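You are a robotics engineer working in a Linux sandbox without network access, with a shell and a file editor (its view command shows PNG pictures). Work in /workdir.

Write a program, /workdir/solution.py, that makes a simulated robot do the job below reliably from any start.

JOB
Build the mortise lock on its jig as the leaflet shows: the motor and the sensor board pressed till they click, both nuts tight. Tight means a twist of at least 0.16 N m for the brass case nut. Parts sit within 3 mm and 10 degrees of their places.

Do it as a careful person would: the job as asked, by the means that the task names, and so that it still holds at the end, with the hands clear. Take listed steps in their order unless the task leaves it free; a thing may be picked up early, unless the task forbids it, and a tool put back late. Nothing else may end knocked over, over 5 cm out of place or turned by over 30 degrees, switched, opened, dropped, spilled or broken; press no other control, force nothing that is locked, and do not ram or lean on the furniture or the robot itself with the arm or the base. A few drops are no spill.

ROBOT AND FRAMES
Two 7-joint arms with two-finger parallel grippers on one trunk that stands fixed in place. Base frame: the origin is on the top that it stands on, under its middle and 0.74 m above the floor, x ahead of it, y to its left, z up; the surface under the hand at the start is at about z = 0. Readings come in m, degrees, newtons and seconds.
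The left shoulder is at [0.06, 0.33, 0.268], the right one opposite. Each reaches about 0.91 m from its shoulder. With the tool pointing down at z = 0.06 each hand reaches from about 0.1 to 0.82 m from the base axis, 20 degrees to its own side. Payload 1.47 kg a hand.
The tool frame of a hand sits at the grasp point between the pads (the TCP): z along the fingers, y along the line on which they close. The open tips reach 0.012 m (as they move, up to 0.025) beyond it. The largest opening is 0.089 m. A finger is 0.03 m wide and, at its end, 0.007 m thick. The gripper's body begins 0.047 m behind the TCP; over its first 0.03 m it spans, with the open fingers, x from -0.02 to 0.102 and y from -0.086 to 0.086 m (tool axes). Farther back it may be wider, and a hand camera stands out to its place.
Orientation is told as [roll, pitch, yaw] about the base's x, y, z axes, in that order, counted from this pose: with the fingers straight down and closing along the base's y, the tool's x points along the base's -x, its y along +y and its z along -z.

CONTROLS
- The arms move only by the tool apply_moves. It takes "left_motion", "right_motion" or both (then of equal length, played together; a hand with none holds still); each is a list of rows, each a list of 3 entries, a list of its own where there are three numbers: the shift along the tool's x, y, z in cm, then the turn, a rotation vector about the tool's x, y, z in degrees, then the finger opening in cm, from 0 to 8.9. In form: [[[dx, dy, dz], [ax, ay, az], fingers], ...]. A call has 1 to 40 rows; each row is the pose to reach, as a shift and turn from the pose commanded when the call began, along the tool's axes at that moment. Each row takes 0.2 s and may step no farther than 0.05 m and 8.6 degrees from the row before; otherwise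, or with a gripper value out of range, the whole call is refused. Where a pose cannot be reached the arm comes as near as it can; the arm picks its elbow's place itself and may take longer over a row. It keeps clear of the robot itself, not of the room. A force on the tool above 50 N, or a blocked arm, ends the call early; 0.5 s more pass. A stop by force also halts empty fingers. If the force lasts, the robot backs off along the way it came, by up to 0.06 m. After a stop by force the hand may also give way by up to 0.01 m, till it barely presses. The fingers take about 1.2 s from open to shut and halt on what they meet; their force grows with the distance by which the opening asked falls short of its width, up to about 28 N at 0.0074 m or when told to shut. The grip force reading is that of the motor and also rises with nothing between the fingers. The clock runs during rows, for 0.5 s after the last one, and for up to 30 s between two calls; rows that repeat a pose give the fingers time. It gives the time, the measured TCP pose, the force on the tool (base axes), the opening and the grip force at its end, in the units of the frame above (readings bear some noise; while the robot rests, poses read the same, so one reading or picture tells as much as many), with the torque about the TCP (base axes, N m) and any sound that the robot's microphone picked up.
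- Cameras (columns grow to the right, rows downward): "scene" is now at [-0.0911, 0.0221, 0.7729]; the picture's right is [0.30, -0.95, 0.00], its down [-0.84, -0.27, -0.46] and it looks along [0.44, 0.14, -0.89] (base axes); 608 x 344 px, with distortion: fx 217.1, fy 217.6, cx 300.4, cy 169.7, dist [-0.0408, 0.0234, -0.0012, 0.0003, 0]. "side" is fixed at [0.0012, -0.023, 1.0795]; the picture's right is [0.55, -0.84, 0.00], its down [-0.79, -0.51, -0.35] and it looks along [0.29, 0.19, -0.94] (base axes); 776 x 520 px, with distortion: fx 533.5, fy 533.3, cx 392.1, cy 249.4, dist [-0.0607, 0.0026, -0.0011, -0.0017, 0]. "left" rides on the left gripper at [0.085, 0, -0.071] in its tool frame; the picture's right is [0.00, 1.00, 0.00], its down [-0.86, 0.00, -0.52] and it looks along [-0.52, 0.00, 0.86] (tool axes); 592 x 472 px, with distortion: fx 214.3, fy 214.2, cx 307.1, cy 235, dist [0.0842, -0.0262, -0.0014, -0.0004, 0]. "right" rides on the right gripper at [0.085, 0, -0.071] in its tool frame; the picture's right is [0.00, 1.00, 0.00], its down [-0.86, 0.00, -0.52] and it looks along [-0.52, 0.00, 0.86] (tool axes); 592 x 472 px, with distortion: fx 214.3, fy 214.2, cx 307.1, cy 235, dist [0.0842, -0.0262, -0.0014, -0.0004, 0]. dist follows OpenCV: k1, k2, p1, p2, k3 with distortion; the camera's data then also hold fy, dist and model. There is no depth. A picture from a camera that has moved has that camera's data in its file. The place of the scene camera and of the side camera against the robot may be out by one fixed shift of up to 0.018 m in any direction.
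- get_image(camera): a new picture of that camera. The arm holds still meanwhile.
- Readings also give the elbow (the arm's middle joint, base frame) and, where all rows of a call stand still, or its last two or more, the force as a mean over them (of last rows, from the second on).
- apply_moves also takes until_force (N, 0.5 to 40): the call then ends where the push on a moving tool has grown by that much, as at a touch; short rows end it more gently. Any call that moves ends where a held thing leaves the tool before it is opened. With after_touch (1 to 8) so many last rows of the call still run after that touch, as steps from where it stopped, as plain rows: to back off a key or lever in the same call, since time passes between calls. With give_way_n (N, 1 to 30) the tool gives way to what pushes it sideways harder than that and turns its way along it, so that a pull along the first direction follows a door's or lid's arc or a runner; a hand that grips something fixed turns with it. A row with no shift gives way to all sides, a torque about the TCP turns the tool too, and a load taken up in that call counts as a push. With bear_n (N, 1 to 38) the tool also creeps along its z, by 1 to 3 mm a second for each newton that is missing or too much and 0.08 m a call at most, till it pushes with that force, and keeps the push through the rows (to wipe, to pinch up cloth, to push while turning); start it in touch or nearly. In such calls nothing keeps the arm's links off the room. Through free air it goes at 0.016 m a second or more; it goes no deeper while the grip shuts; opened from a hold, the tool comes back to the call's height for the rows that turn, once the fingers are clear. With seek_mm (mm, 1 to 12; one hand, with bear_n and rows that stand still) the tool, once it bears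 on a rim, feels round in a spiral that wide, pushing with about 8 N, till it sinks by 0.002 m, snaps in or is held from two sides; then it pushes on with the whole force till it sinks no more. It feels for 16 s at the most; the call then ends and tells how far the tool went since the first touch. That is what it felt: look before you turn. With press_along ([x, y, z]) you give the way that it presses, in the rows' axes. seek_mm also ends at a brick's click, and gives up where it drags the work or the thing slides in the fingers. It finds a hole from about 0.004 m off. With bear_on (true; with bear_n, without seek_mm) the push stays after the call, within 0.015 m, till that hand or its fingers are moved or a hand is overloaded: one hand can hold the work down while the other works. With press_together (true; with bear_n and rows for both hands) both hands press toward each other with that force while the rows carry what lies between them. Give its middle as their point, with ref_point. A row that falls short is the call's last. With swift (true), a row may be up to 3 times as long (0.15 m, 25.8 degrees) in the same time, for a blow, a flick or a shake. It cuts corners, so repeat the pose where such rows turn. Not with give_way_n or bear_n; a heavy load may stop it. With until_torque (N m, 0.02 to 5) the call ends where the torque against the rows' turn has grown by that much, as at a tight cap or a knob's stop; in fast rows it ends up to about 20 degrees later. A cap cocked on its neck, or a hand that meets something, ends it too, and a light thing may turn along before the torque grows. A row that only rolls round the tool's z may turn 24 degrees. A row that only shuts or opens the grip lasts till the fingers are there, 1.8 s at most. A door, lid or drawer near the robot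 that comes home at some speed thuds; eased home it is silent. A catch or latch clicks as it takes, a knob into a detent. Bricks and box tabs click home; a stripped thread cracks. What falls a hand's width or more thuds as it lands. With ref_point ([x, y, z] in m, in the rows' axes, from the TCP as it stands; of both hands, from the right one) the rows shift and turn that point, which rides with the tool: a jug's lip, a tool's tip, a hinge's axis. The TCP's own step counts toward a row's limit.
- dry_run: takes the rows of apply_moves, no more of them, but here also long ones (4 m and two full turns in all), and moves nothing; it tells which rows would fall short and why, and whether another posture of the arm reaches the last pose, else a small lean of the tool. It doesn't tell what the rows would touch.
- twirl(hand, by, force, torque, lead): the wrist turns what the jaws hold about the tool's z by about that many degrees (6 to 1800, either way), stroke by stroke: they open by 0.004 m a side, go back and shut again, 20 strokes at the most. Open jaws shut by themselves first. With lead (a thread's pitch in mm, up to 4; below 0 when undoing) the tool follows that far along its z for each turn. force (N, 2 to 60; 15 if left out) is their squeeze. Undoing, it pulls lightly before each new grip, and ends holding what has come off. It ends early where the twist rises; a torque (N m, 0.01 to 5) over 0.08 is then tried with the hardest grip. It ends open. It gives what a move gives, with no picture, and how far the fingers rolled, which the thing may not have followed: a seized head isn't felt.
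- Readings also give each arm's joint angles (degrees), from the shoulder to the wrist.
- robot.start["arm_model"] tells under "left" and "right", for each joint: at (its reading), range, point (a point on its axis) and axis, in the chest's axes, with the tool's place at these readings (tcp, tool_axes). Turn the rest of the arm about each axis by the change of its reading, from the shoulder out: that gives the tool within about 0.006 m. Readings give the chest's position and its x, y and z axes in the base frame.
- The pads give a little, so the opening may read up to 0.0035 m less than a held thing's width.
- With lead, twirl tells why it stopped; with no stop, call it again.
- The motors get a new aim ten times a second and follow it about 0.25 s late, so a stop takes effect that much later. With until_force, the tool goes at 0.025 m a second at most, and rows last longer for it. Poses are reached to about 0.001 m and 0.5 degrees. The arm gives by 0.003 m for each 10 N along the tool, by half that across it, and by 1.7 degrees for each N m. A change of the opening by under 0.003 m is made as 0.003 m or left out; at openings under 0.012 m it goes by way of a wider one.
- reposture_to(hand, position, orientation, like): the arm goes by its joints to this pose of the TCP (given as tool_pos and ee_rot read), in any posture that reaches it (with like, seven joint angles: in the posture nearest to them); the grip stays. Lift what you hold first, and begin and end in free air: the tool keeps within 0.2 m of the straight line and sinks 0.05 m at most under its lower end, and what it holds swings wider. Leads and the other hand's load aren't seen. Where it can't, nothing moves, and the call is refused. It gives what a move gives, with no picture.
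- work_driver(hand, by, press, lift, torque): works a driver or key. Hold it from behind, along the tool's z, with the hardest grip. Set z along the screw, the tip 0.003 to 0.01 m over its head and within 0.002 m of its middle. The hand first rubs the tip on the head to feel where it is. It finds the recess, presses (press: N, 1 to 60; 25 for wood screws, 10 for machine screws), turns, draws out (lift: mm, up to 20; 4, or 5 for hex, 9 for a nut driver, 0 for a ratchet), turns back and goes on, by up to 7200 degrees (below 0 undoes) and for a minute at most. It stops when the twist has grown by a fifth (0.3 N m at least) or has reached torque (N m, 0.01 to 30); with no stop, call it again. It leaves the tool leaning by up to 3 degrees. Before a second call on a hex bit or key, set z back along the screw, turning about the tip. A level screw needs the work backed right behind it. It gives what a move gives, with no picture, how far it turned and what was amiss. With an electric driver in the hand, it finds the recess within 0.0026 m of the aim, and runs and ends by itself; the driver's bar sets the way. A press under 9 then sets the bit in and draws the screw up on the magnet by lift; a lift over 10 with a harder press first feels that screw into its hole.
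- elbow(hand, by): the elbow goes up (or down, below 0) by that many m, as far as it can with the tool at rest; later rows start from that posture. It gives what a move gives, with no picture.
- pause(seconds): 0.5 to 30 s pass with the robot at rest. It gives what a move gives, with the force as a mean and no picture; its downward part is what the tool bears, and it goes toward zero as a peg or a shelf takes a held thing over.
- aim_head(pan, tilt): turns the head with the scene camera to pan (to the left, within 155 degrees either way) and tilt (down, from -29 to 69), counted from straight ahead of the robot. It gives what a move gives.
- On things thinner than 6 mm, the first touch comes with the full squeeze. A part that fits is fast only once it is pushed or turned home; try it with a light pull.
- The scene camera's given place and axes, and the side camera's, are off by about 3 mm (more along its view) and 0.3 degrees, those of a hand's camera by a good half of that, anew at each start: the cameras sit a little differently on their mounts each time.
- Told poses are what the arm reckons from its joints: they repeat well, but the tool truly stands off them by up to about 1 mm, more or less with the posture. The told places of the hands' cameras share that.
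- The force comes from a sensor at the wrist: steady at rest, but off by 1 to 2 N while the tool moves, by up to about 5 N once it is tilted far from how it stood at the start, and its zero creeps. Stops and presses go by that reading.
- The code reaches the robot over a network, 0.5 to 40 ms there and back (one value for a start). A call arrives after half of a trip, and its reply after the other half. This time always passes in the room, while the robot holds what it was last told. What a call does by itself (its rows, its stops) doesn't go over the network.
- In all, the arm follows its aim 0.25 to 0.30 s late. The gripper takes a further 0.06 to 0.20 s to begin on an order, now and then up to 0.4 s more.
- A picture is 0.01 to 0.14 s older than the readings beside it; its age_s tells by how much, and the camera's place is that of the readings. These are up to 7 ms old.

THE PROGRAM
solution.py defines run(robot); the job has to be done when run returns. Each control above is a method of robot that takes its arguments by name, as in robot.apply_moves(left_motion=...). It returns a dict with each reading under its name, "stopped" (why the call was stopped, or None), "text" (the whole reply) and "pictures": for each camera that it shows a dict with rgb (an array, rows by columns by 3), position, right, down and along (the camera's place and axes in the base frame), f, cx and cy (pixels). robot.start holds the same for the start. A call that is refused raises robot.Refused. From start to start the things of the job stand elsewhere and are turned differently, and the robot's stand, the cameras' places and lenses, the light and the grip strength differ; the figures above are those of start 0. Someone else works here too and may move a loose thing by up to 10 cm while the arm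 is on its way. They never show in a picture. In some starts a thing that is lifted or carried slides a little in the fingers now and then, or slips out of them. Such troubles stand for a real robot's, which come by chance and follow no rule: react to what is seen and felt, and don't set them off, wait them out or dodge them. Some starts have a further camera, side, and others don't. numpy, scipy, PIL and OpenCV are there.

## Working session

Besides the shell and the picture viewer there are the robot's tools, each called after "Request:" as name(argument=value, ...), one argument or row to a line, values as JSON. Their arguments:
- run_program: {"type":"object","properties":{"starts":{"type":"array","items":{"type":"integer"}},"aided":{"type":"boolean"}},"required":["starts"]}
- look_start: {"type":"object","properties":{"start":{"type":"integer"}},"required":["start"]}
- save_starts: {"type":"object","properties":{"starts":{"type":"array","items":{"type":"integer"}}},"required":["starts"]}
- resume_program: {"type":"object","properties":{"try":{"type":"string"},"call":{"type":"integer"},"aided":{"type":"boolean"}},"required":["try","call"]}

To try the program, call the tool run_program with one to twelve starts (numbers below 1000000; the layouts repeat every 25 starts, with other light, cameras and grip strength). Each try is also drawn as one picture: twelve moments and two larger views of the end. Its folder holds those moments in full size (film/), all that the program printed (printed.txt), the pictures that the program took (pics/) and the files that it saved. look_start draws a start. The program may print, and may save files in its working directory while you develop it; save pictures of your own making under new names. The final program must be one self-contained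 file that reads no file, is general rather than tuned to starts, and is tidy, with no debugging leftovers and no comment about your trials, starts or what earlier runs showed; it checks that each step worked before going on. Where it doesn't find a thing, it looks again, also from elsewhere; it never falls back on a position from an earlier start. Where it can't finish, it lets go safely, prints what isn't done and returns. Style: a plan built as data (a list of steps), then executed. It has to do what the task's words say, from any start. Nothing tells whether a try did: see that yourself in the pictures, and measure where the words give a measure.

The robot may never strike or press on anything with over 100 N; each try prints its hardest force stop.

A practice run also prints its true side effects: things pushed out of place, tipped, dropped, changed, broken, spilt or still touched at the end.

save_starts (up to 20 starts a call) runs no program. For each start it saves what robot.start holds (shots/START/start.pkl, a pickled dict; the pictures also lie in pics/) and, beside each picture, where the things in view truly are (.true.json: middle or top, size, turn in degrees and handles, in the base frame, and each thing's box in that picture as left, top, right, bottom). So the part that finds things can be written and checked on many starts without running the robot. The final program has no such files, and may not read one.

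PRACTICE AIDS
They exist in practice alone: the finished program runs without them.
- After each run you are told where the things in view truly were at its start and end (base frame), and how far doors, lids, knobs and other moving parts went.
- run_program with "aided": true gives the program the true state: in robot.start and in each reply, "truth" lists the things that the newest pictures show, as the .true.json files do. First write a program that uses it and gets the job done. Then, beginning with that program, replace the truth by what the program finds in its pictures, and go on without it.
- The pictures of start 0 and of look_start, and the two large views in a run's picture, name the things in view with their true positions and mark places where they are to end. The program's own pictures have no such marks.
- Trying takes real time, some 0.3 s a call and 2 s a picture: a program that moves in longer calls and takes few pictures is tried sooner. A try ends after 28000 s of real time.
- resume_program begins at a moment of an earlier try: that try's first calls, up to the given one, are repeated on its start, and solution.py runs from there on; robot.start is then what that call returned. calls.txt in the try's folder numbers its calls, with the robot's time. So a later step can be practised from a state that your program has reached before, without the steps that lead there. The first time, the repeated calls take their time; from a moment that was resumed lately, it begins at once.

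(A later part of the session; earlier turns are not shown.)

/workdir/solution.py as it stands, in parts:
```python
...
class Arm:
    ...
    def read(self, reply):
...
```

```bash
cd /workdir; cat src/f_plan.py src/c_models.py; cat exp/devtrace.py | head -150
```

```text
# ---------------------------------------------------------------- the plan

@dataclass
class Grip:
    """A family of ways to hold a part, in the part's frame; the first of each list is the best."""
    width: float
    tips: tuple                 # heights of the fingertips
    shifts: tuple = (0,)        # places along the fingers' width
    turns: tuple = (90,)        # 90 closes along the part's x, 0 along its y
    centre: tuple = (0, 0)
    squares: bool = True        # whether the pads turn the part square to themselves

    def tools(self):
        """Each tool pose with a cost for its rank."""
        ranked = itertools.product(enumerate(self.tips), enumerate(self.shifts), enumerate(self.turns), (0, 180))
        for (i, tips), (j, shift), (k, turn), flip in ranked:
            place = pose(*self.centre, 0, turn) @ pose(shift, 0, tips + tip_reach(self.width), flip)
            yield 0.5 * i + 0.15 * j + 0.15 * k, place @ DOWN


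def pinch(points, shift, tips):
    """Where pads of a given place and depth meet some points: cost, middle and width; None if they can't hold."""
    depth = np.minimum(tips - points[:, 2], 15.2 - np.abs(points[:, 0] - shift))
    if depth.max() < 2:
        return None
    sides = points[depth > -1, 1].min(), points[depth > -1, 1].max()
    width = sides[1] - sides[0]
    for least in (2, 0.5):
        spots = [(depth >= least) & (np.abs(points[:, 1] - side) < 0.5) for side in sides]
        if spots[0].any() and spots[1].any() and 6 < width < WIDEST - 12:
            askew = cdist(*(points[spot][:, ::2] for spot in spots)).min()
            bite = min(depth[spot].max() for spot in spots)
            lever = norm(np.mean([points[spot, ::2].mean(0) for spot in spots], 0))
            # Pads that barely meet the part, or don't face each other across it, may only turn it.
            doubt = 8 + askew / 3 if least < 2 or askew > 1.5 + 0.1 * width else 0
            return 0.3 * max(6 - bite, 0) + lever / 15 + width / 40 + doubt, np.mean(sides), width
    return None


def pinches(part, phase):
    """Grips on a part as it lies: cost, tool pose in the part's frame, and width; the phase shifts their grid."""
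    shape, found = part.shape, []
    turns, leans, shifts = (np.arange(*grid) + grid[2] * share
                            for grid, share in zip(((0, 180, 15), (0, 360, 15), (-40, 41, 5)), phase))
    axes = [(pose(yaw=turn), 0.5 * bool(part.period and turn % 90)) for turn in turns]
    for (axis, skew), lean in itertools.product(axes + [(twist([0, 0, 0, 90, 0, 0]), 0)], leans):
        frame = pose(*shape.centre) @ axis @ twist([0, 0, 0, 0, lean, 0])
        ahead, aside, down, height = (part.pose @ frame)[2] * [1, 1, -1, 1]
        if down < 0.35 or abs(aside) > 0.55:
            continue
        points = apply(inv(frame), shape.facets[0])
        awkward = skew + np.degrees(np.arccos(min(down, 1))) / 25 + 3 * abs(aside)
        for shift in shifts:
            top = points[np.abs(points[:, 0] - shift) < 13, 2].min(initial=99)
            table = (height + shift * ahead - 15.2 * abs(ahead) - 0.4) / down
            for tips in {min(top + bite, table) for bite in (3.4, 6.5, 13, 22)}:
                if hold := pinch(points, shift, tips):
                    cost, middle, width = hold
                    tool = frame @ pose(shift, middle, tips - tip_reach(width))
                    found += [(cost + awkward, tool @ pose(yaw=flip), width) for flip in (0, 180)]
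    return found


def best_rest(part, tool, width):
    """The most upright rest that a hand with this grip can bring a part to: cost, rest, and pose for letting go."""
    shape, tips = part.shape, np.arange(-48, 49, 12)
    poses = shape.rests[:, None] @ np.array([tool @ twist([0, 0, 0, 0, tip, 0]) @ inv(tool) for tip in tips])
    poses[..., :3, 3] = -poses[..., :3, :3] @ shape.centre
    poses[..., 2, 3] = -(poses[..., 2, :3] @ shape.points.T).min(2)
    # A part that is let go tipped settles on its rest, as long as its centre sinks all the way there.
    heights, settles = poses[..., 2, :3] @ shape.centre + poses[..., 2, 3], np.tile(tips == 0, (len(poses), 1))
    for side in (1, -1):
        rising = np.logical_and.accumulate(np.diff(heights[:, 4::side]) > 0.05, axis=1)
        settles[:, 4 + side::side][:, :3] = rising[:, 1:]
    tools, hand = (poses @ tool)[..., 2, :], hand_skin(width + 5)
    leans = np.degrees(np.arccos(np.clip(-tools[..., 2], -1, 1)))
    fit, drops = settles & (leans < 66), np.full(leans.shape, np.inf)
    drops[fit] = np.maximum((2 * hand[:, 3] - tools[fit, :3] @ hand[:, :3].T).max(1) - tools[fit, 3], 0)
    costs = np.where(drops < 4, part.rest_tilts[:, None] / 10 + leans / 25 + drops / 2 + np.abs(tips) / 15, np.inf)
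    best = np.unravel_index(costs.argmin(), costs.shape)
    return costs[best], shape.rests[best[0]], pose(z=min(drops[best], 4)) @ poses[best]


@dataclass
class Step:
    """One part and its seat in the jig's frame."""
    part: str
    seat: tuple
    grip: Grip
    drop: float = 0.0           # how far over its seat it is let go, where the fingers can't follow
    shy: float = None           # down to this height it keeps a little off the faceplate
    finish: str = 'place'       # place, press or screw
    proud: float = 2.3          # how far over its seat it may come to rest before that


ROUND = (0, 3, -3, 6, -6)
HUB = Grip(13.8, (11,), ROUND, squares=False)
SLEEVE = Grip(12.9, (10, 13), ROUND, squares=False)
NUT = Grip(23.6, (12.5,), squares=False)
NUT_TORQUE = 0.24               # N m; half as much again as the job asks for
STROKE = 60.0                   # how far a part is raked at a time

PLAN = [
    Step('spring', (-70, -28.3, 0), Grip(10.8, (2.2,), (4, 6)), drop=3.6),
    Step('latch bolt', (-70, 17.2, 0), Grip(24, (6,), (14, 12)), shy=15),
    Step('dead bolt', (4, 4.05, 0), Grip(33.8, (6,), (27.5, 25)), shy=19.2),
    Step('follower', (*RING, 0), Grip(24.4, (7, 12.5), (3, 0, 6), (0, 15, -15), squares=False)),
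    Step('brass tumbler', (4, -5, 4), Grip(21.6, (-1.2,), (-14.5, -12)), drop=1.6),
    Step('blue tumbler', (4, -5, 8), Grip(21.6, (-1.2,), (-14.5,)), drop=1.6),
    Step('copper tumbler', (4, -5, 12), Grip(25.9, (-1.2,), (-14,), centre=(-2.15, 0)), drop=1.6),
    Step('sensor board', (46, 40.5, 0), Grip(25.2, (7.8,), (-7.9,), centre=(0.3, 0)), shy=14, finish='press', proud=3),
    Step('motor', (79, -7.8, 0), Grip(20, (6.5,), (-12, -14, -10)), finish='press', proud=3),
    Step('black gear', (*SMALL_PIN, 0), HUB, proud=5),
    Step('white gear', (*LARGE_PIN, 0), HUB, proud=5),
    Step('sleeve', (*POSTS[0], 0), SLEEVE, proud=5),
    Step('sleeve', (*POSTS[1], 0), SLEEVE, proud=5),
    Step('cover', (0, 0, 4.3), Grip(25.5, (20.3,), (0, 3, -3), centre=(4, -1)), shy=18),
    Step('nut', (*POSTS[0], 22.8), NUT, finish='screw', proud=8.5),
    Step('nut', (*POSTS[1], 22.8), NUT, finish='screw', proud=8.5),
    Step('bar', (*RING, 0), Grip(8, (48,)), proud=10),
]


def inventory():
    """All that is searched for."""
    on_tray = ('white', 'mat')
    return ([Thing('jig', levels=(-5,), foot=FLOOR), Thing('tray', 180, (6,)), Thing('cover'),
             Thing('large carton', 180, (4, 102), ground=(), tall=True),
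             Thing('small carton', 180, (4, 81), ground=(), tall=True),
             Thing('leaflet', 360, (4,), tall=True)]
            + [Thing(f'{metal} tumbler', 360, (2,), 16, on_tray, 'pedestal') for metal in ('brass', 'blue', 'copper')]
            + [Thing('bar', 90, (42,), 8, on_tray, 'socket', roll=180), Thing('spring', 180, (6,), roll=7.5),
               Thing('latch bolt', 360, (6,)), Thing('dead bolt', 360, (6,)), Thing('follower', 360, (14,)),
               Thing('sensor board'), Thing('motor'), Thing('black gear', 0), Thing('white gear', 0),
               Thing('sleeve', 0, roll=180), Thing('sleeve', 0, roll=180), Thing('nut', 0), Thing('nut', 0)])


# Where each hand looks over the table from: distance and bearing from its column, and yaw against the bearing.
STATIONS = {
    'right': ((330, 65, 180), (440, 55, 270), (440, 27, 270), (440, 2, 270), (400, 0, 180), (240, 10, 180),
              (250, 48, 180)),
    'left': ((250, 70, 180), (430, 55, 180), (440, 33, 90), (490, 14, 30), (410, -38, 90), (440, -15, 180),
             (440, 11, 180), (240, 35, 180), (230, -5, 180), (240, -45, 180)),
}
LOOKOUT = 220.0
PARKED = {'left': hand_pose(200, 620, 300, -115), 'right': hand_pose(330, -400, 250, 165)}


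# ---------------------------------------------------------------- the things on the table

def block(x0, x1, y0, y1, z0, z1, colour='', **how):
    return Piece(box(x0, x1, y0, y1, z0, z1), colour, **how)


def drum(r, z0, z1, colour):
    return Piece(prism(disc(0, 0, r), z0, z1), colour)


def roller(r, y0, y1, z, colour):
    return Piece(np.array([[a, y, b] for y in (y0, y1) for a, b in disc(0, z, r, 16)]), colour, 'outline')


def pin(x, y, r, z0, z1):
    return Piece(np.r_[prism(disc(x, y, r, 12), z0, z1 - 1.2), level(disc(x, y, r - 1, 12), z1)], 'steel', 'outline')


def patch(outline, z, colour='', shade=0):
    return Piece(level(outline, z), colour, shade=shade, flat=True)


def hole(x, y, r, z, shade=-1):
    return patch(disc(x, y, r, 16), z, shade=shade)


def through(*mouths):
    """Holes with their other mouths, in the underside."""
    return [*mouths] + [patch(mouth.points[::-1, :2], 0, shade=mouth.shade) for mouth in mouths]


def rail(x0, x1, y0, y1, height=4.9):
    """A low wall with a ridge along its longer side."""
    dx, dy = (1, 0) if x1 - x0 < y1 - y0 else (0, 1)
    ridge = level(rect(x0 + dx, x1 - dx, y0 + dy, y1 - dy), height)
    return Piece(np.r_[box(x0, x1, y0, y1, 0, height - 1.2), ridge], 'black', 'outline', -1)


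def tumbler(colour, tab):
    return [block(-10.8, 10.8, -23.8, 23.8, 0, 3.8, colour), block(-15.1, -10.8, tab - 4.2, tab + 4.2, 0, 3.8, colour),
            *through(hole(0, -16, 3.7, 3.8, 0), hole(0, 12, 4.7, 3.8, 0))]


def gear(r, colour):
    return [drum(r, 0, 10.1, colour), drum(6.9, 10.1, 16, colour), *through(hole(0, 0, 2.9, 16))]


# The jig's frame: origin on the middle of the case's floor, y toward the faceplate.
FLOOR = 15.0
FACEPLATE, FACEPLATE_TOP = 48.8, 23.0
POSTS, POST_TOP = ((-36, 35), (29, -38)), 31.0
SOCKET = (120.5, -17.3)         # where the bar stands on the tray
RING, TUMBLER_PIN, SMALL_PIN, LARGE_PIN = (-36, -1), (4, -21), (62, 14), (46, -11)

JIG = (
    [Piece(prism(rounded(-134.6, 134.6, -68.5, 70.7, 6), -FLOOR, -3.4), 'orange'),
     block(-99.8, 99.8, -48.7, FACEPLATE, -3.4, 0, 'grey', edges='top'),
     block(-119.4, 119.4, FACEPLATE, 51.5, -3.4, FACEPLATE_TOP, 'steel', edges='top'),
     patch(rect(-40.2, 40.2, -66.3, -54.1), -3.2, 'white', 1),
     Piece(np.r_[prism(disc(*RING, 15.5), 0, 3.5), level(disc(*RING, 14.5), 4.7)], 'black', 'outline', -1),
     rail(-79.5, -60.5, -44.5, -41.6, 8.5), rail(34, 58, 29.5, 32.5), rail(70, 88, -42.4, -39.5),
     pin(-54, 6.8, 2.5, 0, 14.4), pin(*TUMBLER_PIN, 3, 0, 19.2)]
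    + [pin(x, y, 2.5, 0, 18.3) for x, y in (SMALL_PIN, LARGE_PIN)]
    + [pin(x, y, 2.9, 0, POST_TOP) for x, y in POSTS]
    + [rail(x - 1.46, x + 1.46, y0, y1) for x, y0, y1 in (
        (-84, 30, FACEPLATE), (-56, 30, FACEPLATE), (-78, -41.6, 4.9), (-62, -41.6, 4.9),
        (-15, 28, FACEPLATE), (23, 28, FACEPLATE), (29.1, 33.1, FACEPLATE), (62.9, 33.1, FACEPLATE),
        (67.1, -34.9, -9.1), (90.9, -34.9, -9.1))]
    + [block(x - 8, x + 8, y0, y1, -3.4, 14.4, 'white') for x in (-111.9, 111.9) for y0, y1 in ((36.9, 48.7), (53, 61.8))]
    + [Piece(np.array([[a, 48.7, 0.3], [b, 48.7, 0.3], [b, 48.7, 15.5], [a, 48.7, 15.5]]), shade=-1, flat=True)
       for a, b in ((-82.5, -57.5), (-13.5, 21.5))])

SHAPES = {name: Shape(pieces) for name, pieces in {
    'jig': JIG,
    'spring': [roller(5.4, -12.7, 12.7, 5.5, 'red')],
    'latch bolt': [Piece(np.r_[box(-12, 12, 10.9, 31.1, 0, 2), level(rect(-12, 12, 10.9, 19), 14)], 'brass'),
                   block(-5.9, 5.9, -31.1, 10.9, 0, 9.2, 'brass'), block(-5.9, 5.9, -31.1, -23.9, 9.2, 16.6, 'brass')],
    'dead bolt': [block(-16.9, 16.9, 22.4, 44, 0, 13.4, 'steel'), block(-12.9, 12.9, -44, 22.4, 0, 3.6, 'steel'),
                  pin(0, 2.9, 2.9, 3.6, 17.3),
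                  *through(patch(np.r_[disc(0, -25.2, 3.4, 16)[:9], disc(0, -35.8, 3.4, 16)[np.r_[8:16, 0]]], 3.6))],
    'follower': [drum(12.15, 0, 18.8, 'bronze'), block(-39, -11.7, -3.6, 3.6, 11.2, 17.6, 'bronze'),
                 *through(patch(rect(-4.35, 4.35, -4.35, 4.35), 18.8, shade=-1))],
    'brass tumbler': tumbler('brass', 18.7),
    'blue tumbler': tumbler('blue', 6.6),
    'copper tumbler': tumbler('orange', -5.6),
    'sensor board': [block(-13.5, 13.5, -5, 5, 0, 1.9, 'green', edges='none'),
                     block(-14.9, 14.9, -7, 7, 1.9, 4.9, 'green', edges='outline'),
                     block(-7.1, 13, -4.9, 4.9, 4.9, 14.1, 'black'), block(-12.2, -7.1, -3, 3, 6.9, 13.6, 'red')],
    'motor': [Piece(np.r_[prism(rounded(-9.7, 9.7, -31.2, -9, 3), 0, 13), level(rounded(-9, 9, -29.8, -10.7, 2), 14.9)], 'steel'),
              block(-10, 10, -9, 7.1, 0, 14.7, 'white'), roller(2.5, 7.1, 31.6, 8.5, 'brass')],
    'black gear': gear(11.9, 'black'),
    'white gear': gear(17, 'white'),
    'sleeve': [drum(6.45, 0, 20, 'yellow'), *through(hole(0, 0, 3.5, 20))],
    'cover': [block(-100, 100, -49, 48.3, 0, 18.5, 'grey'),
              Piece(np.r_[prism(rounded(-8.7, 16.8, -20.7, 18.8, 5), 18.5, 26.8),
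                          level(rounded(-7.2, 15.3, -19.2, 17.3, 3.5), 28.3)], 'grey'),
              patch(rect(43, 89.2, 1.9, 24.2), 18.5, 'white', 1), hole(*RING, 7.5, 18.5, 0)]
             + [hole(x, y, 3.8, 18.5, 0) for x, y in POSTS],
    'nut': [drum(11.9, 3.5, 18, 'brass'), drum(7.8, 0, 3.5, 'brass'), *through(hole(0, 0, 3, 18))],
    'bar': [block(-4, 4, -4, 4, 0, 64, 'black')],
    'tray': [Piece(prism(rounded(-135.5, 135.5, -37.7, 37.7, 5), 0, 8), 'white', 'outline')],
    'socket': [block(-9.7, 9.7, -9.7, 9.7, 0, 24, 'white')],
    'pedestal': [block(-7, 7, -21, 21, 0, 16, 'white')],
    'leaflet': [Piece(np.array([[x, y, z] for x in (-210.5, 210.5)
                                for y, z in ((-98, 0), (-100.3, 4), (46, 258), (98, 0))], float), 'print')],
    'large carton': [block(-130, 130, -78, 78, 0, 106, 'card')],
    'small carton': [block(-80, 80, -60, 60, 0, 85, 'card')],
    'column': [drum(63.6, 0, 8, ''), drum(47.7, 8, 200, '')],
    'pole': [drum(52, 0, 700, '')],
}.items()}


# ---- development only
import time as _time, pickle as _pickle, os as _os
np.set_printoptions(precision=2, suppress=True, linewidth=220)
_log = open('trace.txt', 'w'); _S = dict(calls=0, pics=0, crops=[], step='survey', truth={}, n=0, t=0)
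_NAME={'brass latch bolt':'latch bolt','red bolt spring':'spring','bronze follower':'follower','steel dead bolt':'dead bolt','brass tumbler plate':'brass tumbler','blue tumbler plate':'blue tumbler','copper tumbler plate':'copper tumbler','large white gear':'white gear','small black gear':'black gear','yellow spacer sleeve':'sleeve','mortise case cover':'cover','square handle bar':'bar','brass case nut':'nut','worm drive motor':'motor','bolt sensor board':'sensor board'}
class _Robot:
    def __init__(s, r): s._r = r; s.start = r.start; s.Refused = r.Refused
    def __getattr__(s, k):
        f = getattr(s._r, k)
        def call(**kw):
            d = f(**kw); _S['calls'] += 1
            if 't' in d: _S['t'] = d['t']
            if d.get('truth'): _S['truth'] = d['truth']
            extra = {a: b for a, b in d.items() if a not in s.start and a not in ('truth',) and 'mean force' not in a and 'stopped in row' not in a and 'joints allow' not in a and 'out of reach' not in a}
            if extra and k not in ('get_image', 'dry_run'): _p('   extra', k, str(extra)[:300])
            return d
        return call
def _p(*a): print(f"[{_S['calls']} {_S['t']:.0f}s]", *a, file=_log, flush=True)
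def _u(T): u = untwist(T); return np.r_[u[:3], tilt_of(T), yaw_of(T)]
def _h(T): p, y, l = split(T); return np.r_[p, y, norm(l)]
def _crop(view, shape, T, text, size=260, pad=14):
    C = inv(view.pose) @ T; s = Sites(view, shape, C, 2.0, spacing=3.0); uv = view.project(apply(C, shape.points))
    x0, y0 = np.clip(uv.min(0) - pad, 0, [view.width - 8, view.height - 8]).astype(int); x1, y1 = np.clip(uv.max(0) + pad, [x0 + 8, y0 + 8], [view.width, view.height]).astype(int)
    k = size / max(x1 - x0, y1 - y0); im = cv2.resize(view.rgb[y0:y1, x0:x1, ::-1].astype(np.uint8), None, fx=k, fy=k, interpolation=cv2.INTER_CUBIC)
    for p in s.uv:
        q = (p - [x0, y0] + 0.5) * k - 0.5; cv2.circle(im, (int(q[0] * 16), int(q[1] * 16)), 10, (255, 0, 255), -1, cv2.LINE_AA, 4)
    out = np.zeros((size + 2, size + 2, 3), np.uint8); out[:im.shape[0], :im.shape[1]] = im
    cv2.putText(out, f'{view.index} {text}', (3, 12), 0, 0.4, (0, 255, 255), 1, cv2.LINE_AA); _S['crops'].append(out)
def _flush():
    c = _S['crops']
    if c:
        c += [c[0] * 0] * (-len(c) % 7); cv2.imwrite(f"fit_{_S['n']:02d}_{_S['step'].replace(' ', '_')}.jpg", np.vstack([np.hstack(c[i:i + 7]) for i in range(0, len(c), 7)]), [1, 92])
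    _S['crops'] = []; _S['n'] += 1
def _true(name, T):
    best = None
    for t in _S['truth']:
        if _NAME.get(t['name']) == name:
            sh = SHAPES[name]; c = apply(T, (sh.low + sh.high) / 2); e = np.r_[c - 1000 * np.array(t['centre']), wrap(yaw_of(T) - t['yaw']), t['tilt']]
            if best is None or norm(e[:2]) < norm(best[:2]): best = e
    return '' if best is None else f'err {best}'
_views = []
def trace(kind, *a):
    if kind == 'picture':
        v = a[0]; _S['pics'] += 1; v.index = _S['pics']; _S['last'] = _S.get('last', [])[-2:] + [v]
        _views.append(dict(index=v.index, side=v.arm.side, tool=v.tool, told=v.told, mount=v.arm.mount, span=v.arm.span, opening=v.arm.opening, held=v.arm.held and v.arm.held.name, hold=v.arm.hold, focal=v.focal, centre=v.centre, dist=v.dist, truth=_S['truth'], step=_S['step']))
        _pickle.dump(_views, open('views.pkl', 'wb'))
    elif kind == 'play':
        arm, n, guard, stopped, miss = a
        if stopped or norm(miss[:3]) > 1.5 or _os.environ.get('ALL') or True: _p('  play', arm.side, n, guard or '', (stopped or '')[:110].replace(": the force on the tool changed by as much as was asked; the commanded pose now lies on the row's line", ' TOUCH')[:90], _h(arm.tool), 'miss', miss[[0, 1, 2, 5]], 'F', arm.force, f'w {arm.opening:.1f}')
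    elif kind == 'dry':
        if 'short' in a[1]: _p('  dry', a[1][:200].replace('\n', ' '))
    elif kind == 'candidate': _p('   cand', a[0], np.array(a[1:4]), a[4][[0, 1, 5]])
    elif kind in ('found', 'refound', 'hunted'): _p(kind, a[0].name, a[1].worth and (round(float(a[1].worth), 3), round(float(a[1].match), 2), _u(a[1].pose)))
    elif kind == 'calibrated': _p(kind, a[0].side, a[1].x[6:], round(a[1].match, 2), untwist(a[2]))
    elif kind == 'see':
        part, views, fit = a
        if fit.pose is None: return _p('see', part.name, 'NOTHING')
        _p('see', part.name, f'm {fit.match:.2f} c {tint(views, part.shape, fit.pose):.2f}', _u(fit.pose), 'd', fit.x, _true(part.name, fit.pose))
        for v in views: _crop(v, part.shape, fit.pose, 'see')
    elif kind == 'held':
        arm, v, fit, start = a
        if start is None: _p('held', f'm {fit.match:.2f} n {fit.length:.0f}', fit.x, _true(arm.held.name, v.tool @ fit.pose)); _crop(v, arm.held.shape, v.tool @ fit.pose, 'held', pad=30)
    elif kind == 'slid': _p('slid?', f'{a[1].match:.2f} -> {a[2].match:.2f} px {a[3]:.1f}', a[2].x)
    elif kind == 'vacant':
        _p('vacant', len(a[1]), f'taken {a[2]:.2f}'); im = a[0].rgb[:, :, ::-1].astype(np.uint8).copy()
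        for p in a[1][::5]: cv2.circle(im, (int(p[0]), int(p[1])), 0, (255, 0, 255))
        _S['crops'].append(im[110:372, 170:432])
    elif kind == 'guess': _S.setdefault('guesses', []).append(a)
    elif kind == 'examined':
        part, place, fit = a; g = sorted(_S.pop('guesses', []), key=lambda o: -o[1].worth)
        _p('examined', part.name, place, f'worth {fit.worth:.2f}', *(() if fit.pose is None else (f'm {fit.match:.2f} s {g[0][2]:.2f} c {g[0][3]:.2f} sh {g[0][4]:.2f} su {g[0][5]:.2f}', _u(part.righted(fit.pose)), _true(part.name, part.righted(fit.pose)), 'TRUE', [(1000 * np.array(t['centre']), t['tilt']) for t in _S['truth'] if _NAME.get(t['name']) == part.name], 'next', [round(float(o[1].worth), 2) for o in g if not part.alike(o[1].pose, fit.pose, 4, 15)][:2])))
        for v in _S['last'][-3:] if fit.pose is not None else (): _crop(v, part.shape, fit.pose, 'hunt', pad=30)
    elif kind == 'laid': _p('laid', f'early {a[1]:.1f}', _u(a[0].held.righted(a[0].tool @ a[0].hold)), 'hand', _h(a[0].tool))
    elif kind == 'jig':
        shape, views, fit = a; _p('jig', f'm {fit.match:.2f}', untwist(fit.pose)); _crop(views[-1], shape, fit.pose, 'jig')
    elif kind == 'way':
        way, here, there = a; _p('way', way.arm.side, f'cost {way.cost:.2f} open {way.opening:.1f}', _h(here), _h(there))
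    elif kind == 'gripped': _p('gripped', f'{a[0].opening:.1f} of {a[1]}', a[0].force, a[0].reply[a[0].side + '_grip_force'])
    elif kind == 'lowered': _p('lowered', a[2], a[3] - np.r_[a[1].seat, 0, 0, 0], a[0].force)
    elif kind == 'check':
        step, part, views, fit, u = a; _p('check', part.name, f'm {fit.match:.2f}', u - np.r_[step.seat, 0, 0, 0], _true(part.name, fit.pose))
        for v in views: _crop(v, part.shape, fit.pose, 'check', pad=30)
    elif kind == 'step':
        job, step, attempt = a; _flush(); _S['step'] = step.part; _p('=====', PLAN.index(step), step.part, attempt, f'cpu {_time.process_time():.0f}')
        r = job.robot; job.robot = None
        for arm in job.arms: arm.robot = None
        state = dict(calls=_S['calls'], pics=_S['pics'], index=PLAN.index(step), job={k: v for k, v in job.__dict__.items() if k not in ('things', 'fixed', 'jig', 'tray', 'fitted', 'arms', 'working', 'part', 'step')}, fixed=[t.__dict__ for t in job.fixed], things=[t.__dict__ for t in job.things], fitted={job.things.index(t): T for t, T in job.fitted.items()}, arms=[{k: v for k, v in arm.__dict__.items() if k != 'held'} for arm in job.arms], held=[arm.held and job.things.index(arm.held) for arm in job.arms], working=job.working and job.arms.index(job.working))
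        _pickle.dump(state, open(f"state_{_S['calls']:04d}.pkl", 'wb')); job.robot = r
        for arm in job.arms: arm.robot = r
    else: _p(kind, *[str(x).replace('\n', ' | ') for x in a])
_run = run
if HOOK: exec(open(HOOK).read())
def run(robot):
    robot = _Robot(robot)
    try:
        if RESUME:
            st = _pickle.load(open(RESUME, 'rb')); job = Job(robot); _S['calls'] = st['calls']
            job.__dict__.update({k: v for k, v in st['job'].items() if k != 'robot'})
            job.fixed = [Thing(d['name'], pose=d['pose'], tall=d['tall']) for d in st['fixed']]
            order = []
            for d in st['things']:
                t = next(t for t in job.things if t.name == d['name'] and t not in order); order.append(t); t.__dict__.update({k: d[k] for k in ('pose', 'foot', 'last')})
            for arm, d in zip(job.arms, st['arms']): arm.__dict__.update({k: v for k, v in d.items() if k != 'robot'})
            job.fitted = {order[i]: T for i, T in st['fitted'].items()}; job.working = None if st['working'] is None else job.arms[st['working']]
            if 'hook' in globals(): hook(job)
            for step in PLAN[st['index']:STOP]: job.build(step)
            job.withdraw()
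        else:
            del PLAN[STOP:]; _run(robot)
    except Exception:
        import traceback; _p(traceback.format_exc()); print(traceback.format_exc()[-600:])
    _flush(); import resource; _p('end', f'cpu {_time.process_time():.0f} mem {resource.getrusage(0).ru_maxrss >> 10}')
```

```bash
cd /workdir; cat build.py; python build.py dev && python -c "import ast;ast.parse(open('solution.py').read())"; cat sm.sh tr.sh; nproc; free -g
```

```text
import sys,glob,re
src=''.join(open(f).read() for f in sorted(glob.glob('/workdir/src/*.py')))
if sys.argv[1]=='final':
    src=re.sub(r'^ *trace\(.*\)\n','',src,flags=re.M)
else:
    kw=dict(a.split('=') for a in sys.argv[2:])
    src+=f"\nRESUME={kw.get('resume')!r}\nSTOP={kw.get('stop',99)}\nHOOK={kw.get('hook')!r}\n"+open('/workdir/exp/devtrace.py').read()
compile(src,'solution.py','exec');open('/workdir/solution.py','w').write(src);print(len(src.splitlines()),'lines')
2154 lines
#!/bin/bash
# summary of drops and recoveries
f=$(ls -d /workdir/runs/$1 /workdir/runs/$1* 2>/dev/null|head -1)/trace.txt
awk -v p="${2:-=====}" '$0~p{f=1} f' $f | grep "DROP\|SETBACK\|examined\|laid\|Traceback\|Error\|^\[.*end \|NOTHING\|check" | grep -v "slipped in the fingers\| dry \|worth 0.0" | sed 's/  */ /g; s/np.float64//g; s/array//g; s/ err .[^]]*. TRUE/ TRUE/; s/[][(),]//g; s/\([0-9]\.[0-9][0-9]\?\) /\1 /g; s/ s [-0-9.]* c [0-9.]* sh [0-9.]* su [0-9.]*//' | cut -c1-${W:-210} | head -${3:-60}
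#!/bin/bash
# usage: tr.sh RUN [from-pattern] [lines] [all]
f=$(ls -d /workdir/runs/$1 /workdir/runs/$1* 2>/dev/null|head -1)/trace.txt
awk -v p="${2:-=====}" '$0~p{f=1} f' $f | if [ -z "$4" ]; then grep -v " cand \|found\|play" ; else grep -v " cand \|found"; fi | awk '!(/ dry / && prev) {print} {prev=/ dry /}' | sed 's/  */ /g; s/np.float64//g; s/array//g' | cut -c1-${W:-190} | head -${3:-60}
2
               total        used        free      shared  buff/cache   available
Mem:               3           0           3           0           0           3
Swap:              0           0           0
```

Request:
run_program(
  starts=[9,29,32,34,3,5],
  aided=true,
)

```text
start 9: the program ran to its end; ended at 1222 s after 804 calls; force stops 0; side effects: none; picture: runs/029_start9/film.png
truly, at the start (base frame, m): brass latch bolt middle [0.244, 0.619, 0.009], turned 88.0 degrees; red bolt spring middle [0.612, 0.433, 0.006], turned 12.0 degrees; bronze follower middle [0.267, 0.379, 0.01], turned 102.0 degrees; steel dead bolt middle [0.233, 0.498, 0.009], turned -3.0 degrees; brass tumbler plate middle [0.415, 0.352, 0.018], turned -90.0 degrees; blue tumbler plate middle [0.415, 0.404, 0.018], turned -90.0 degrees; copper tumbler plate middle [0.415, 0.456, 0.018], turned -90.0 degrees; large white gear middle [0.44, 0.112, 0.008], turned 2.0 degrees; small black gear middle [0.161, 0.01, 0.008], turned -149.0 degrees; yellow spacer sleeve middle [0.492, 0.48, 0.01], turned -17.0 degrees; yellow spacer sleeve middle [0.342, 0.451, 0.01], turned -105.0 degrees; mortise case cover middle [0.556, -0.147, 0.014], turned 3.0 degrees; square handle bar middle [0.433, 0.58, 0.04], turned -90.0 degrees; brass case nut middle [0.365, 0.014,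 0.009], turned 163.0 degrees; brass case nut middle [0.142, 0.075, 0.009], turned 98.0 degrees; worm drive motor middle [0.276, 0.018, 0.008], turned -65.0 degrees
truly, at the end (base frame, m): brass latch bolt middle [0.322, 0.24, 0.024], turned -90.0 degrees; red bolt spring middle [0.276, 0.241, 0.021], turned 90.0 degrees; bronze follower middle [0.303, 0.219, 0.025], turned -90.0 degrees; steel dead bolt middle [0.309, 0.166, 0.024], turned -90.0 degrees; brass tumbler plate middle [0.299, 0.168, 0.021], turned -90.0 degrees; blue tumbler plate middle [0.3, 0.168, 0.025], turned -90.0 degrees; copper tumbler plate middle [0.3, 0.168, 0.029], turned -90.0 degrees; large white gear middle [0.293, 0.124, 0.023], turned 16.0 degrees; small black gear middle [0.318, 0.108, 0.023], turned -178.0 degrees; mortise case cover middle [0.304, 0.17, 0.033], turned -90.0 degrees; square handle bar middle [0.304, 0.205, 0.047], turned 90.0 degrees; brass case nut middle [0.339, 0.206, 0.046], turned 114.0 degrees; brass case nut middle [0.266, 0.141, 0.046], turned 32.0 degrees; worm drive motor middle [0.297, 0.091, 0.023], turned -90.0 degrees; bolt sensor board middle [0.344, 0.124, 0.023], turned -90.0 degrees; gear carton middle [0.65, -0.3, 0.045], turned -86.0 degrees

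start 29: the program ran to its end; ended at 1188 s after 831 calls; force stops 0; side effects: none; picture: runs/029_start29/film.png
truly, at the start (base frame, m): brass latch bolt middle [0.465, 0.173, 0.009], turned -174.0 degrees; red bolt spring middle [0.477, 0.364, 0.006], turned -175.0 degrees; bronze follower middle [0.369, 0.647, 0.01], turned -86.0 degrees; steel dead bolt middle [0.256, 0.405, 0.009], turned 176.0 degrees; brass tumbler plate middle [0.415, 0.352, 0.018], turned -90.0 degrees; blue tumbler plate middle [0.415, 0.404, 0.018], turned -90.0 degrees; copper tumbler plate middle [0.415, 0.456, 0.018], turned -90.0 degrees; large white gear middle [0.207, 0.02, 0.008], turned 51.0 degrees; small black gear middle [0.2, 0.099, 0.008], turned 36.0 degrees; yellow spacer sleeve middle [0.335, 0.353, 0.01], turned -39.0 degrees; yellow spacer sleeve middle [0.433, 0.236, 0.01], turned 145.0 degrees; mortise case cover middle [0.472, -0.129, 0.014], turned 173.0 degrees; square handle bar middle [0.433, 0.58, 0.04], turned -90.0 degrees; brass case nut middle [0.447, 0.044, 0.009], turned 21.0 degrees; brass case nut middle [0.121, -0.064, 0.009], turned -114.0 degrees; worm drive motor middle [0.124, 0.248, 0.008], turned 3.0 degrees
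truly, at the end (base frame, m): brass latch bolt middle [0.322, 0.24, 0.024], turned -89.0 degrees; red bolt spring middle [0.275, 0.24, 0.021], turned 90.0 degrees; bronze follower middle [0.304, 0.219, 0.025], turned -91.0 degrees; steel dead bolt middle [0.308, 0.166, 0.024], turned -90.0 degrees; brass tumbler plate middle [0.299, 0.168, 0.021], turned -91.0 degrees; blue tumbler plate middle [0.3, 0.168, 0.025], turned -91.0 degrees; copper tumbler plate middle [0.299, 0.168, 0.029], turned -90.0 degrees; large white gear middle [0.293, 0.124, 0.023], turned 97.0 degrees; small black gear middle [0.318, 0.108, 0.023], turned -8.0 degrees; yellow spacer sleeve middle [0.339, 0.206, 0.025], turned -38.0 degrees; yellow spacer sleeve middle [0.266, 0.141, 0.025], turned 100.0 degrees; mortise case cover middle [0.304, 0.17, 0.033], turned -90.0 degrees; square handle bar middle [0.303, 0.206, 0.047], turned -90.0 degrees; brass case nut middle [0.266, 0.141, 0.046], turned -12.0 degrees; brass case nut middle [0.339, 0.206, 0.046], turned -93.0 degrees; worm drive motor middle [0.297, 0.091, 0.023], turned -91.0 degrees

start 32: the program ran to its end; ended at 1199 s after 844 calls; force stops 0; side effects: none; picture: runs/029_start32/film.png
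truly, at the start (base frame, m): brass latch bolt middle [0.175, 0.238, 0.009], turned -114.0 degrees; red bolt spring middle [0.152, 0.329, 0.006], turned -179.0 degrees; bronze follower middle [0.284, 0.309, 0.01], turned 57.0 degrees; steel dead bolt middle [0.41, 0.65, 0.009], turned -62.0 degrees; brass tumbler plate middle [0.397, 0.354, 0.018], turned -87.0 degrees; blue tumbler plate middle [0.394, 0.406, 0.018], turned -87.0 degrees; copper tumbler plate middle [0.391, 0.458, 0.018], turned -87.0 degrees; large white gear middle [0.369, -0.027, 0.008], turned -2.0 degrees; small black gear middle [0.299, -0.084, 0.008], turned -58.0 degrees; yellow spacer sleeve middle [0.232, 0.54, 0.01], turned 73.0 degrees; yellow spacer sleeve middle [0.483, 0.45, 0.01], turned 103.0 degrees; mortise case cover middle [0.363, -0.294, 0.014], turned -112.0 degrees; square handle bar middle [0.403, 0.582, 0.04], turned -87.0 degrees; brass case nut middle [0.385, -0.08, 0.009], turned -72.0 degrees; brass case nut middle [0.146, 0.124, 0.009], turned -54.0 degrees; worm drive motor middle [0.435, -0.036, 0.008], turned -84.0 degrees
truly, at the end (base frame, m): brass latch bolt middle [0.322, 0.24, 0.024], turned -90.0 degrees; red bolt spring middle [0.276, 0.239, 0.021], turned 90.0 degrees; bronze follower middle [0.303, 0.219, 0.025], turned -90.0 degrees; steel dead bolt middle [0.309, 0.166, 0.024], turned -90.0 degrees; brass tumbler plate middle [0.299, 0.168, 0.021], turned -90.0 degrees; blue tumbler plate middle [0.3, 0.168, 0.025], turned -91.0 degrees; copper tumbler plate middle [0.3, 0.169, 0.029], turned -90.0 degrees; large white gear middle [0.293, 0.124, 0.023], turned 28.0 degrees; small black gear middle [0.318, 0.108, 0.023], turned -103.0 degrees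; yellow spacer sleeve middle [0.266, 0.141, 0.025], turned 13.0 degrees; yellow spacer sleeve middle [0.34, 0.206, 0.025], turned 104.0 degrees; mortise case cover middle [0.304, 0.17, 0.033], turned -90.0 degrees; square handle bar middle [0.303, 0.206, 0.047], turned -180.0 degrees; brass case nut middle [0.339, 0.206, 0.046], turned -126.0 degrees; brass case nut middle [0.266, 0.141, 0.046], turned -121.0 degrees; worm drive motor middle [0.296, 0.091, 0.023], turned -91.0 degrees

start 34: the program ran to its end; ended at 808 s after 308 calls; force stops 0; side effects: none; picture: runs/029_start34/film.png
truly, at the start (base frame, m): brass latch bolt middle [0.244, 0.619, 0.009], turned 88.0 degrees; red bolt spring middle [0.612, 0.433, 0.006], turned 12.0 degrees; bronze follower middle [0.267, 0.379, 0.01], turned 102.0 degrees; steel dead bolt middle [0.233, 0.498, 0.009], turned -3.0 degrees; brass tumbler plate middle [0.415, 0.352, 0.018], turned -90.0 degrees; blue tumbler plate middle [0.415, 0.404, 0.018], turned -90.0 degrees; copper tumbler plate middle [0.415, 0.456, 0.018], turned -90.0 degrees; large white gear middle [0.44, 0.112, 0.008], turned 2.0 degrees; small black gear middle [0.161, 0.01, 0.008], turned -149.0 degrees; yellow spacer sleeve middle [0.492, 0.48, 0.01], turned -17.0 degrees; yellow spacer sleeve middle [0.342, 0.451, 0.01], turned -105.0 degrees; mortise case cover middle [0.556, -0.147, 0.014], turned 3.0 degrees; square handle bar middle [0.433, 0.58, 0.04], turned -90.0 degrees; brass case nut middle [0.365, 0.014, 0.009], turned 163.0 degrees; brass case nut middle [0.142, 0.075, 0.009], turned 98.0 degrees; worm drive motor middle [0.276, 0.018, 0.008], turned -65.0 degrees
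truly, at the end (base frame, m): brass latch bolt middle [0.244, 0.619, 0.009], turned 88.0 degrees; red bolt spring middle [0.612, 0.433, 0.006], turned 12.0 degrees; bronze follower middle [0.267, 0.379, 0.01], turned 102.0 degrees; steel dead bolt middle [0.233, 0.498, 0.009], turned -3.0 degrees; brass tumbler plate middle [0.415, 0.352, 0.018], turned -90.0 degrees; blue tumbler plate middle [0.415, 0.404, 0.018], turned -90.0 degrees; copper tumbler plate middle [0.415, 0.456, 0.018], turned -90.0 degrees; large white gear middle [0.44, 0.112, 0.008], turned 2.0 degrees; small black gear middle [0.161, 0.01, 0.008], turned -149.0 degrees; yellow spacer sleeve middle [0.492, 0.48, 0.01], turned -17.0 degrees; yellow spacer sleeve middle [0.342, 0.451, 0.01], turned -105.0 degrees; mortise case cover middle [0.556, -0.147, 0.014], turned 3.0 degrees; square handle bar middle [0.433, 0.58, 0.04], turned -90.0 degrees; brass case nut middle [0.365, 0.014, 0.009], turned 163.0 degrees; brass case nut middle [0.142, 0.075, 0.009], turned 98.0 degrees; worm drive motor middle [0.276, 0.018, 0.008], turned -65.0 degrees
Stopped because there is no way to take the spring. Not fitted: spring, latch bolt, dead bolt, follower, brass tumbler, blue tumbler, copper tumbler, sensor board, motor, black gear, white gear, sleeve, sleeve, cover, nut, nut, bar.

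start 3: the program ran to its end; ended at 1156 s after 810 calls; force stops 0; side effects: none; picture: runs/029_start3/film.png
truly, at the start (base frame, m): brass latch bolt middle [0.2, 0.282, 0.009], turned 59.0 degrees; red bolt spring middle [0.397, 0.246, 0.006], turned -178.0 degrees; bronze follower middle [0.322, 0.401, 0.01], turned 125.0 degrees; steel dead bolt middle [0.274, 0.602, 0.009], turned -170.0 degrees; brass tumbler plate middle [0.412, 0.372, 0.018], turned -93.0 degrees; blue tumbler plate middle [0.415, 0.424, 0.018], turned -93.0 degrees; copper tumbler plate middle [0.418, 0.475, 0.018], turned -93.0 degrees; large white gear middle [0.366, -0.022, 0.008], turned 58.0 degrees; small black gear middle [0.151, 0.203, 0.008], turned 59.0 degrees; yellow spacer sleeve middle [0.492, 0.188, 0.01], turned -161.0 degrees; yellow spacer sleeve middle [0.318, 0.496, 0.01], turned -171.0 degrees; mortise case cover middle [0.501, -0.126, 0.014], turned -8.0 degrees; square handle bar middle [0.442, 0.598, 0.04], turned -93.0 degrees; brass case nut middle [0.168, -0.225, 0.009], turned 113.0 degrees; brass case nut middle [0.425, 0.188, 0.009], turned 25.0 degrees; worm drive motor middle [0.169, 0.086, 0.008], turned -144.0 degrees
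truly, at the end (base frame, m): brass latch bolt middle [0.322, 0.24, 0.024], turned -90.0 degrees; red bolt spring middle [0.276, 0.24, 0.021], turned 91.0 degrees; bronze follower middle [0.303, 0.219, 0.025], turned -89.0 degrees; steel dead bolt middle [0.309, 0.166, 0.024], turned -90.0 degrees; brass tumbler plate middle [0.3, 0.168, 0.021], turned -91.0 degrees; blue tumbler plate middle [0.3, 0.168, 0.025], turned -90.0 degrees; copper tumbler plate middle [0.3, 0.168, 0.029], turned -90.0 degrees; large white gear middle [0.293, 0.124, 0.023], turned 89.0 degrees; small black gear middle [0.318, 0.107, 0.023], turned 13.0 degrees; yellow spacer sleeve middle [0.265, 0.141, 0.025], turned 122.0 degrees; yellow spacer sleeve middle [0.34, 0.206, 0.025], turned 159.0 degrees; mortise case cover middle [0.304, 0.17, 0.033], turned -90.0 degrees; square handle bar middle [0.303, 0.205, 0.047], turned -179.0 degrees; brass case nut middle [0.339, 0.206, 0.046], turned 53.0 degrees; brass case nut middle [0.266, 0.141, 0.046], turned -43.0 degrees; worm drive motor middle [0.297, 0.091, 0.023], turned -91.0 degrees

start 5: the program ran to its end; ended at 3608 s after 2618 calls; force stops 0; side effects: none; picture: runs/029_start5/film.png
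truly, at the start (base frame, m): brass latch bolt middle [0.172, 0.332, 0.009], turned -138.0 degrees; red bolt spring middle [0.177, 0.272, 0.006], turned 168.0 degrees; bronze follower middle [0.415, 0.109, 0.01], turned 174.0 degrees; steel dead bolt middle [0.356, 0.675, 0.009], turned 37.0 degrees; brass tumbler plate middle [0.437, 0.356, 0.018], turned -87.0 degrees; blue tumbler plate middle [0.434, 0.408, 0.018], turned -87.0 degrees; copper tumbler plate middle [0.432, 0.46, 0.018], turned -87.0 degrees; large white gear middle [0.24, -0.083, 0.008], turned -86.0 degrees; small black gear middle [0.482, -0.146, 0.008], turned 45.0 degrees; yellow spacer sleeve middle [0.368, 0.498, 0.01], turned 116.0 degrees; yellow spacer sleeve middle [0.227, 0.433, 0.01], turned 98.0 degrees; mortise case cover middle [0.364, -0.238, 0.014], turned 92.0 degrees; square handle bar middle [0.444, 0.585, 0.04], turned -87.0 degrees; brass case nut middle [0.305, -0.087, 0.009], turned -93.0 degrees; brass case nut middle [0.433, -0.009, 0.009], turned -82.0 degrees; worm drive motor middle [0.426, 0.248, 0.008], turned -1.0 degrees
truly, at the end (base frame, m): brass latch bolt middle [0.321, 0.24, 0.024], turned -91.0 degrees; red bolt spring middle [0.276, 0.239, 0.021], turned -90.0 degrees; bronze follower middle [0.303, 0.219, 0.025], turned -89.0 degrees; steel dead bolt middle [0.309, 0.165, 0.024], turned -90.0 degrees; brass tumbler plate middle [0.299, 0.168, 0.021], turned -90.0 degrees; blue tumbler plate middle [0.299, 0.168, 0.025], turned -89.0 degrees; copper tumbler plate middle [0.299, 0.168, 0.029], turned -89.0 degrees; large white gear middle [0.293, 0.123, 0.023], turned -33.0 degrees; small black gear middle [0.318, 0.108, 0.023], turned -15.0 degrees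; yellow spacer sleeve middle [0.34, 0.206, 0.025], turned 85.0 degrees; yellow spacer sleeve middle [0.266, 0.141, 0.025], turned 9.0 degrees; mortise case cover middle [0.303, 0.169, 0.033], turned -90.0 degrees; square handle bar middle [0.444, 0.585, 0.04], turned -87.0 degrees; brass case nut middle [0.339, 0.206, 0.046], turned -147.0 degrees; brass case nut middle [0.266, 0.141, 0.046], turned -148.0 degrees; worm drive motor middle [0.297, 0.091, 0.023], turned -90.0 degrees
Stopped because the bar is not rightly between the fingers. Not fitted: bar.
```

```bash
cd /workdir; cp -r src tmp/src_029; W=220 ./tr.sh 029_start34 ===== 70
```

```text
[90 94s] ===== 0 spring 0 cpu 16
[94 130s] way left cost 1.81 open 18.0 [430.94 586.37 80.77 109.09 0. ] [430.94 586.37 110.77 109.09 0. ]
[103 138s] see bar m 0.54 c 0.98 [365.69 713.21 8. 0. 27.41] d [ 0.02 0. -0. -0. 0. -0.31] err [-67.31 133.21 0. 117.41 0. ]
[103 138s] ===== 0 spring 1 cpu 62
[104 138s] way left cost 1.91 open 18.0 [365.69 713.21 80.77 117.41 0. ] [365.69 713.21 110.77 117.41 0. ]
[111 171s] see bar NOTHING
[111 171s] ===== 0 spring 2 cpu 110
[123 213s] examined bar [365.69 713.21 40. ] worth 0.24 m 0.48 s 1.71 c 0.66 sh 1.08 su 0.73 [ 229.66 774.09 0.33 4.32 -178.62] err [-205.04 195.8 -7.76 -88.62 0. ] TRUE [(([433., 580., 40.]), 0)] next [0.18, 0.16]
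[134 232s] examined bar [227.96 775.8 32.24] worth 0.26 m 0.37 s 1.97 c 0.90 sh 1.31 su 0.90 [234.75 788.56 3.13 89.85 90.37] err [-166.26 208.78 -36.78 -179.63 0. ] TRUE [(([433., 580., 40.]), 0)] next [0.25, 0.25]
[134 232s] note SETBACK there is no way to take the spring
[134 232s] ===== 0 spring 3 cpu 176
[147 257s] examined spring [612.38 433.01 5.5 ] worth 0.31 m 0.75 s 1.39 c 0.45 sh 0.40 su 0.98 [611.75 432.15 -0.52 3.76 11.64] err [ 0.11 -0.83 -1.03 -0.36 0. ] TRUE [(([612., 433., 6.]), 0)] next [0.12, 0.1]
[147 257s] note SETBACK there is no way to take the spring
[147 257s] ===== 0 spring 4 cpu 229
[160 300s] examined spring [612.11 432.17 5.5 ] worth 0.34 m 0.78 s 1.33 c 0.50 sh 0.41 su 0.99 [612.49 432.53 0.25 3.72 12.58] err [ 0.14 -0.53 -0.26 0.58 0. ] TRUE [(([612., 433., 6.]), 0)] next [0.15, 0.07]
[160 300s] note SETBACK there is no way to take the spring
[160 300s] ===== 0 spring 5 cpu 289
[173 343s] examined spring [612.14 432.47 5.5 ] worth 0.34 m 0.78 s 1.37 c 0.46 sh 0.41 su 1.00 [611.67 432.22 -0.15 3.72 11.51] err [ 0.02 -0.75 -0.66 -0.49 0. ] TRUE [(([612., 433., 6.]), 0)] next [0.1, 0.1]
[173 343s] note SETBACK there is no way to take the spring
[173 343s] ===== 0 spring 6 cpu 347
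[186 386s] examined spring [612.02 432.25 5.5 ] worth 0.33 m 0.78 s 1.33 c 0.40 sh 0.42 su 0.98 [ 612.26 432.37 0.45 0.42 -168.43] err [ 0.25 -0.67 -0.05 179.57 0. ] TRUE [(([612., 433., 6.]), 0)] next [0.12, 0.07]
[186 386s] note SETBACK there is no way to take the spring
[186 386s] ===== 0 spring 7 cpu 404
[199 428s] examined spring [612.25 432.33 5.5 ] worth 0.32 m 0.77 s 1.38 c 0.42 sh 0.41 su 0.98 [ 612.21 432.77 0.82 3.01 -168.4 ] err [ 0.08 -0.49 0.31 179.6 0. ] TRUE [(([612., 433., 6.]), 0)] next [0.11, 0.06]
[199 428s] note SETBACK there is no way to take the spring
[199 428s] ===== 0 spring 8 cpu 459
[212 472s] examined spring [612.08 432.51 5.5 ] worth 0.33 m 0.77 s 1.30 c 0.46 sh 0.41 su 0.99 [612.15 432.08 -0.28 2.49 11.49] err [ 0.38 -0.84 -0.78 -0.51 0. ] TRUE [(([612., 433., 6.]), 0)] next [0.16, 0.08]
[212 472s] note SETBACK there is no way to take the spring
[212 472s] ===== 0 spring 9 cpu 513
[225 514s] examined spring [612.38 432.16 5.5 ] worth 0.31 m 0.74 s 1.34 c 0.41 sh 0.41 su 0.99 [612.03 432.68 -0.36 0.05 12.55] err [ 0.03 -0.32 -0.86 0.55 0. ] TRUE [(([612., 433., 6.]), 0)] next [0.11, 0.1]
[225 514s] note SETBACK there is no way to take the spring
[225 514s] ===== 0 spring 10 cpu 568
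[238 557s] examined spring [612.03 432.68 5.5 ] worth 0.31 m 0.77 s 1.29 c 0.40 sh 0.40 su 0.97 [ 612.78 432.82 1.06 5.34 -169.74] err [ 0.5 -0.61 0.54 178.26 0. ] TRUE [(([612., 433., 6.]), 0)] next [0.1, 0.06]
[238 557s] note SETBACK there is no way to take the spring
[238 557s] ===== 0 spring 11 cpu 629
[251 600s] examined spring [612.5 432.39 5.5 ] worth 0.36 m 0.82 s 1.36 c 0.46 sh 0.42 su 0.98 [612.24 432.15 0.28 2.93 10.64] err [ 0.46 -1.02 -0.23 -1.36 0. ] TRUE [(([612., 433., 6.]), 0)] next [0.12, 0.1]
[251 600s] note SETBACK there is no way to take the spring
[251 600s] ===== 0 spring 12 cpu 696
[264 643s] examined spring [612.46 431.98 5.5 ] worth 0.34 m 0.79 s 1.40 c 0.47 sh 0.42 su 0.97 [ 612.32 432.21 -0.53 2.81 -168.86] err [ 0.08 -0.91 -1.03 179.14 0. ] TRUE [(([612., 433., 6.]), 0)] next [0.09, 0.07]
[264 643s] note SETBACK there is no way to take the spring
[264 643s] ===== 0 spring 13 cpu 762
[277 686s] examined spring [612.08 432.09 5.5 ] worth 0.35 m 0.79 s 1.40 c 0.48 sh 0.41 su 0.99 [ 611.87 432.13 0.41 3.3 -169.4 ] err [ 0.17 -0.98 -0.1 178.6 0. ] TRUE [(([612., 433., 6.]), 0)] next [0.11, 0.1]
[277 686s] note SETBACK there is no way to take the spring
[277 686s] ===== 0 spring 14 cpu 819
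[290 729s] examined spring [612.17 432.02 5.5 ] worth 0.33 m 0.77 s 1.39 c 0.45 sh 0.41 su 0.99 [611.91 431.9 -0.31 3.41 12.22] err [ 0.23 -1.07 -0.81 0.22 0. ] TRUE [(([612., 433., 6.]), 0)] next [0.09, 0.07]
[290 729s] note SETBACK there is no way to take the spring
[290 729s] ===== 0 spring 15 cpu 878
[303 771s] examined spring [612.23 431.93 5.5 ] worth 0.33 m 0.75 s 1.42 c 0.47 sh 0.41 su 0.99 [611.97 432.25 0.2 2.45 11.45] err [ 0.2 -0.8 -0.31 -0.55 0. ] TRUE [(([612., 433., 6.]), 0)] next [0.07, 0.03]
[303 771s] note SETBACK there is no way to take the spring
[308 808s] end cpu 935 mem 405
```

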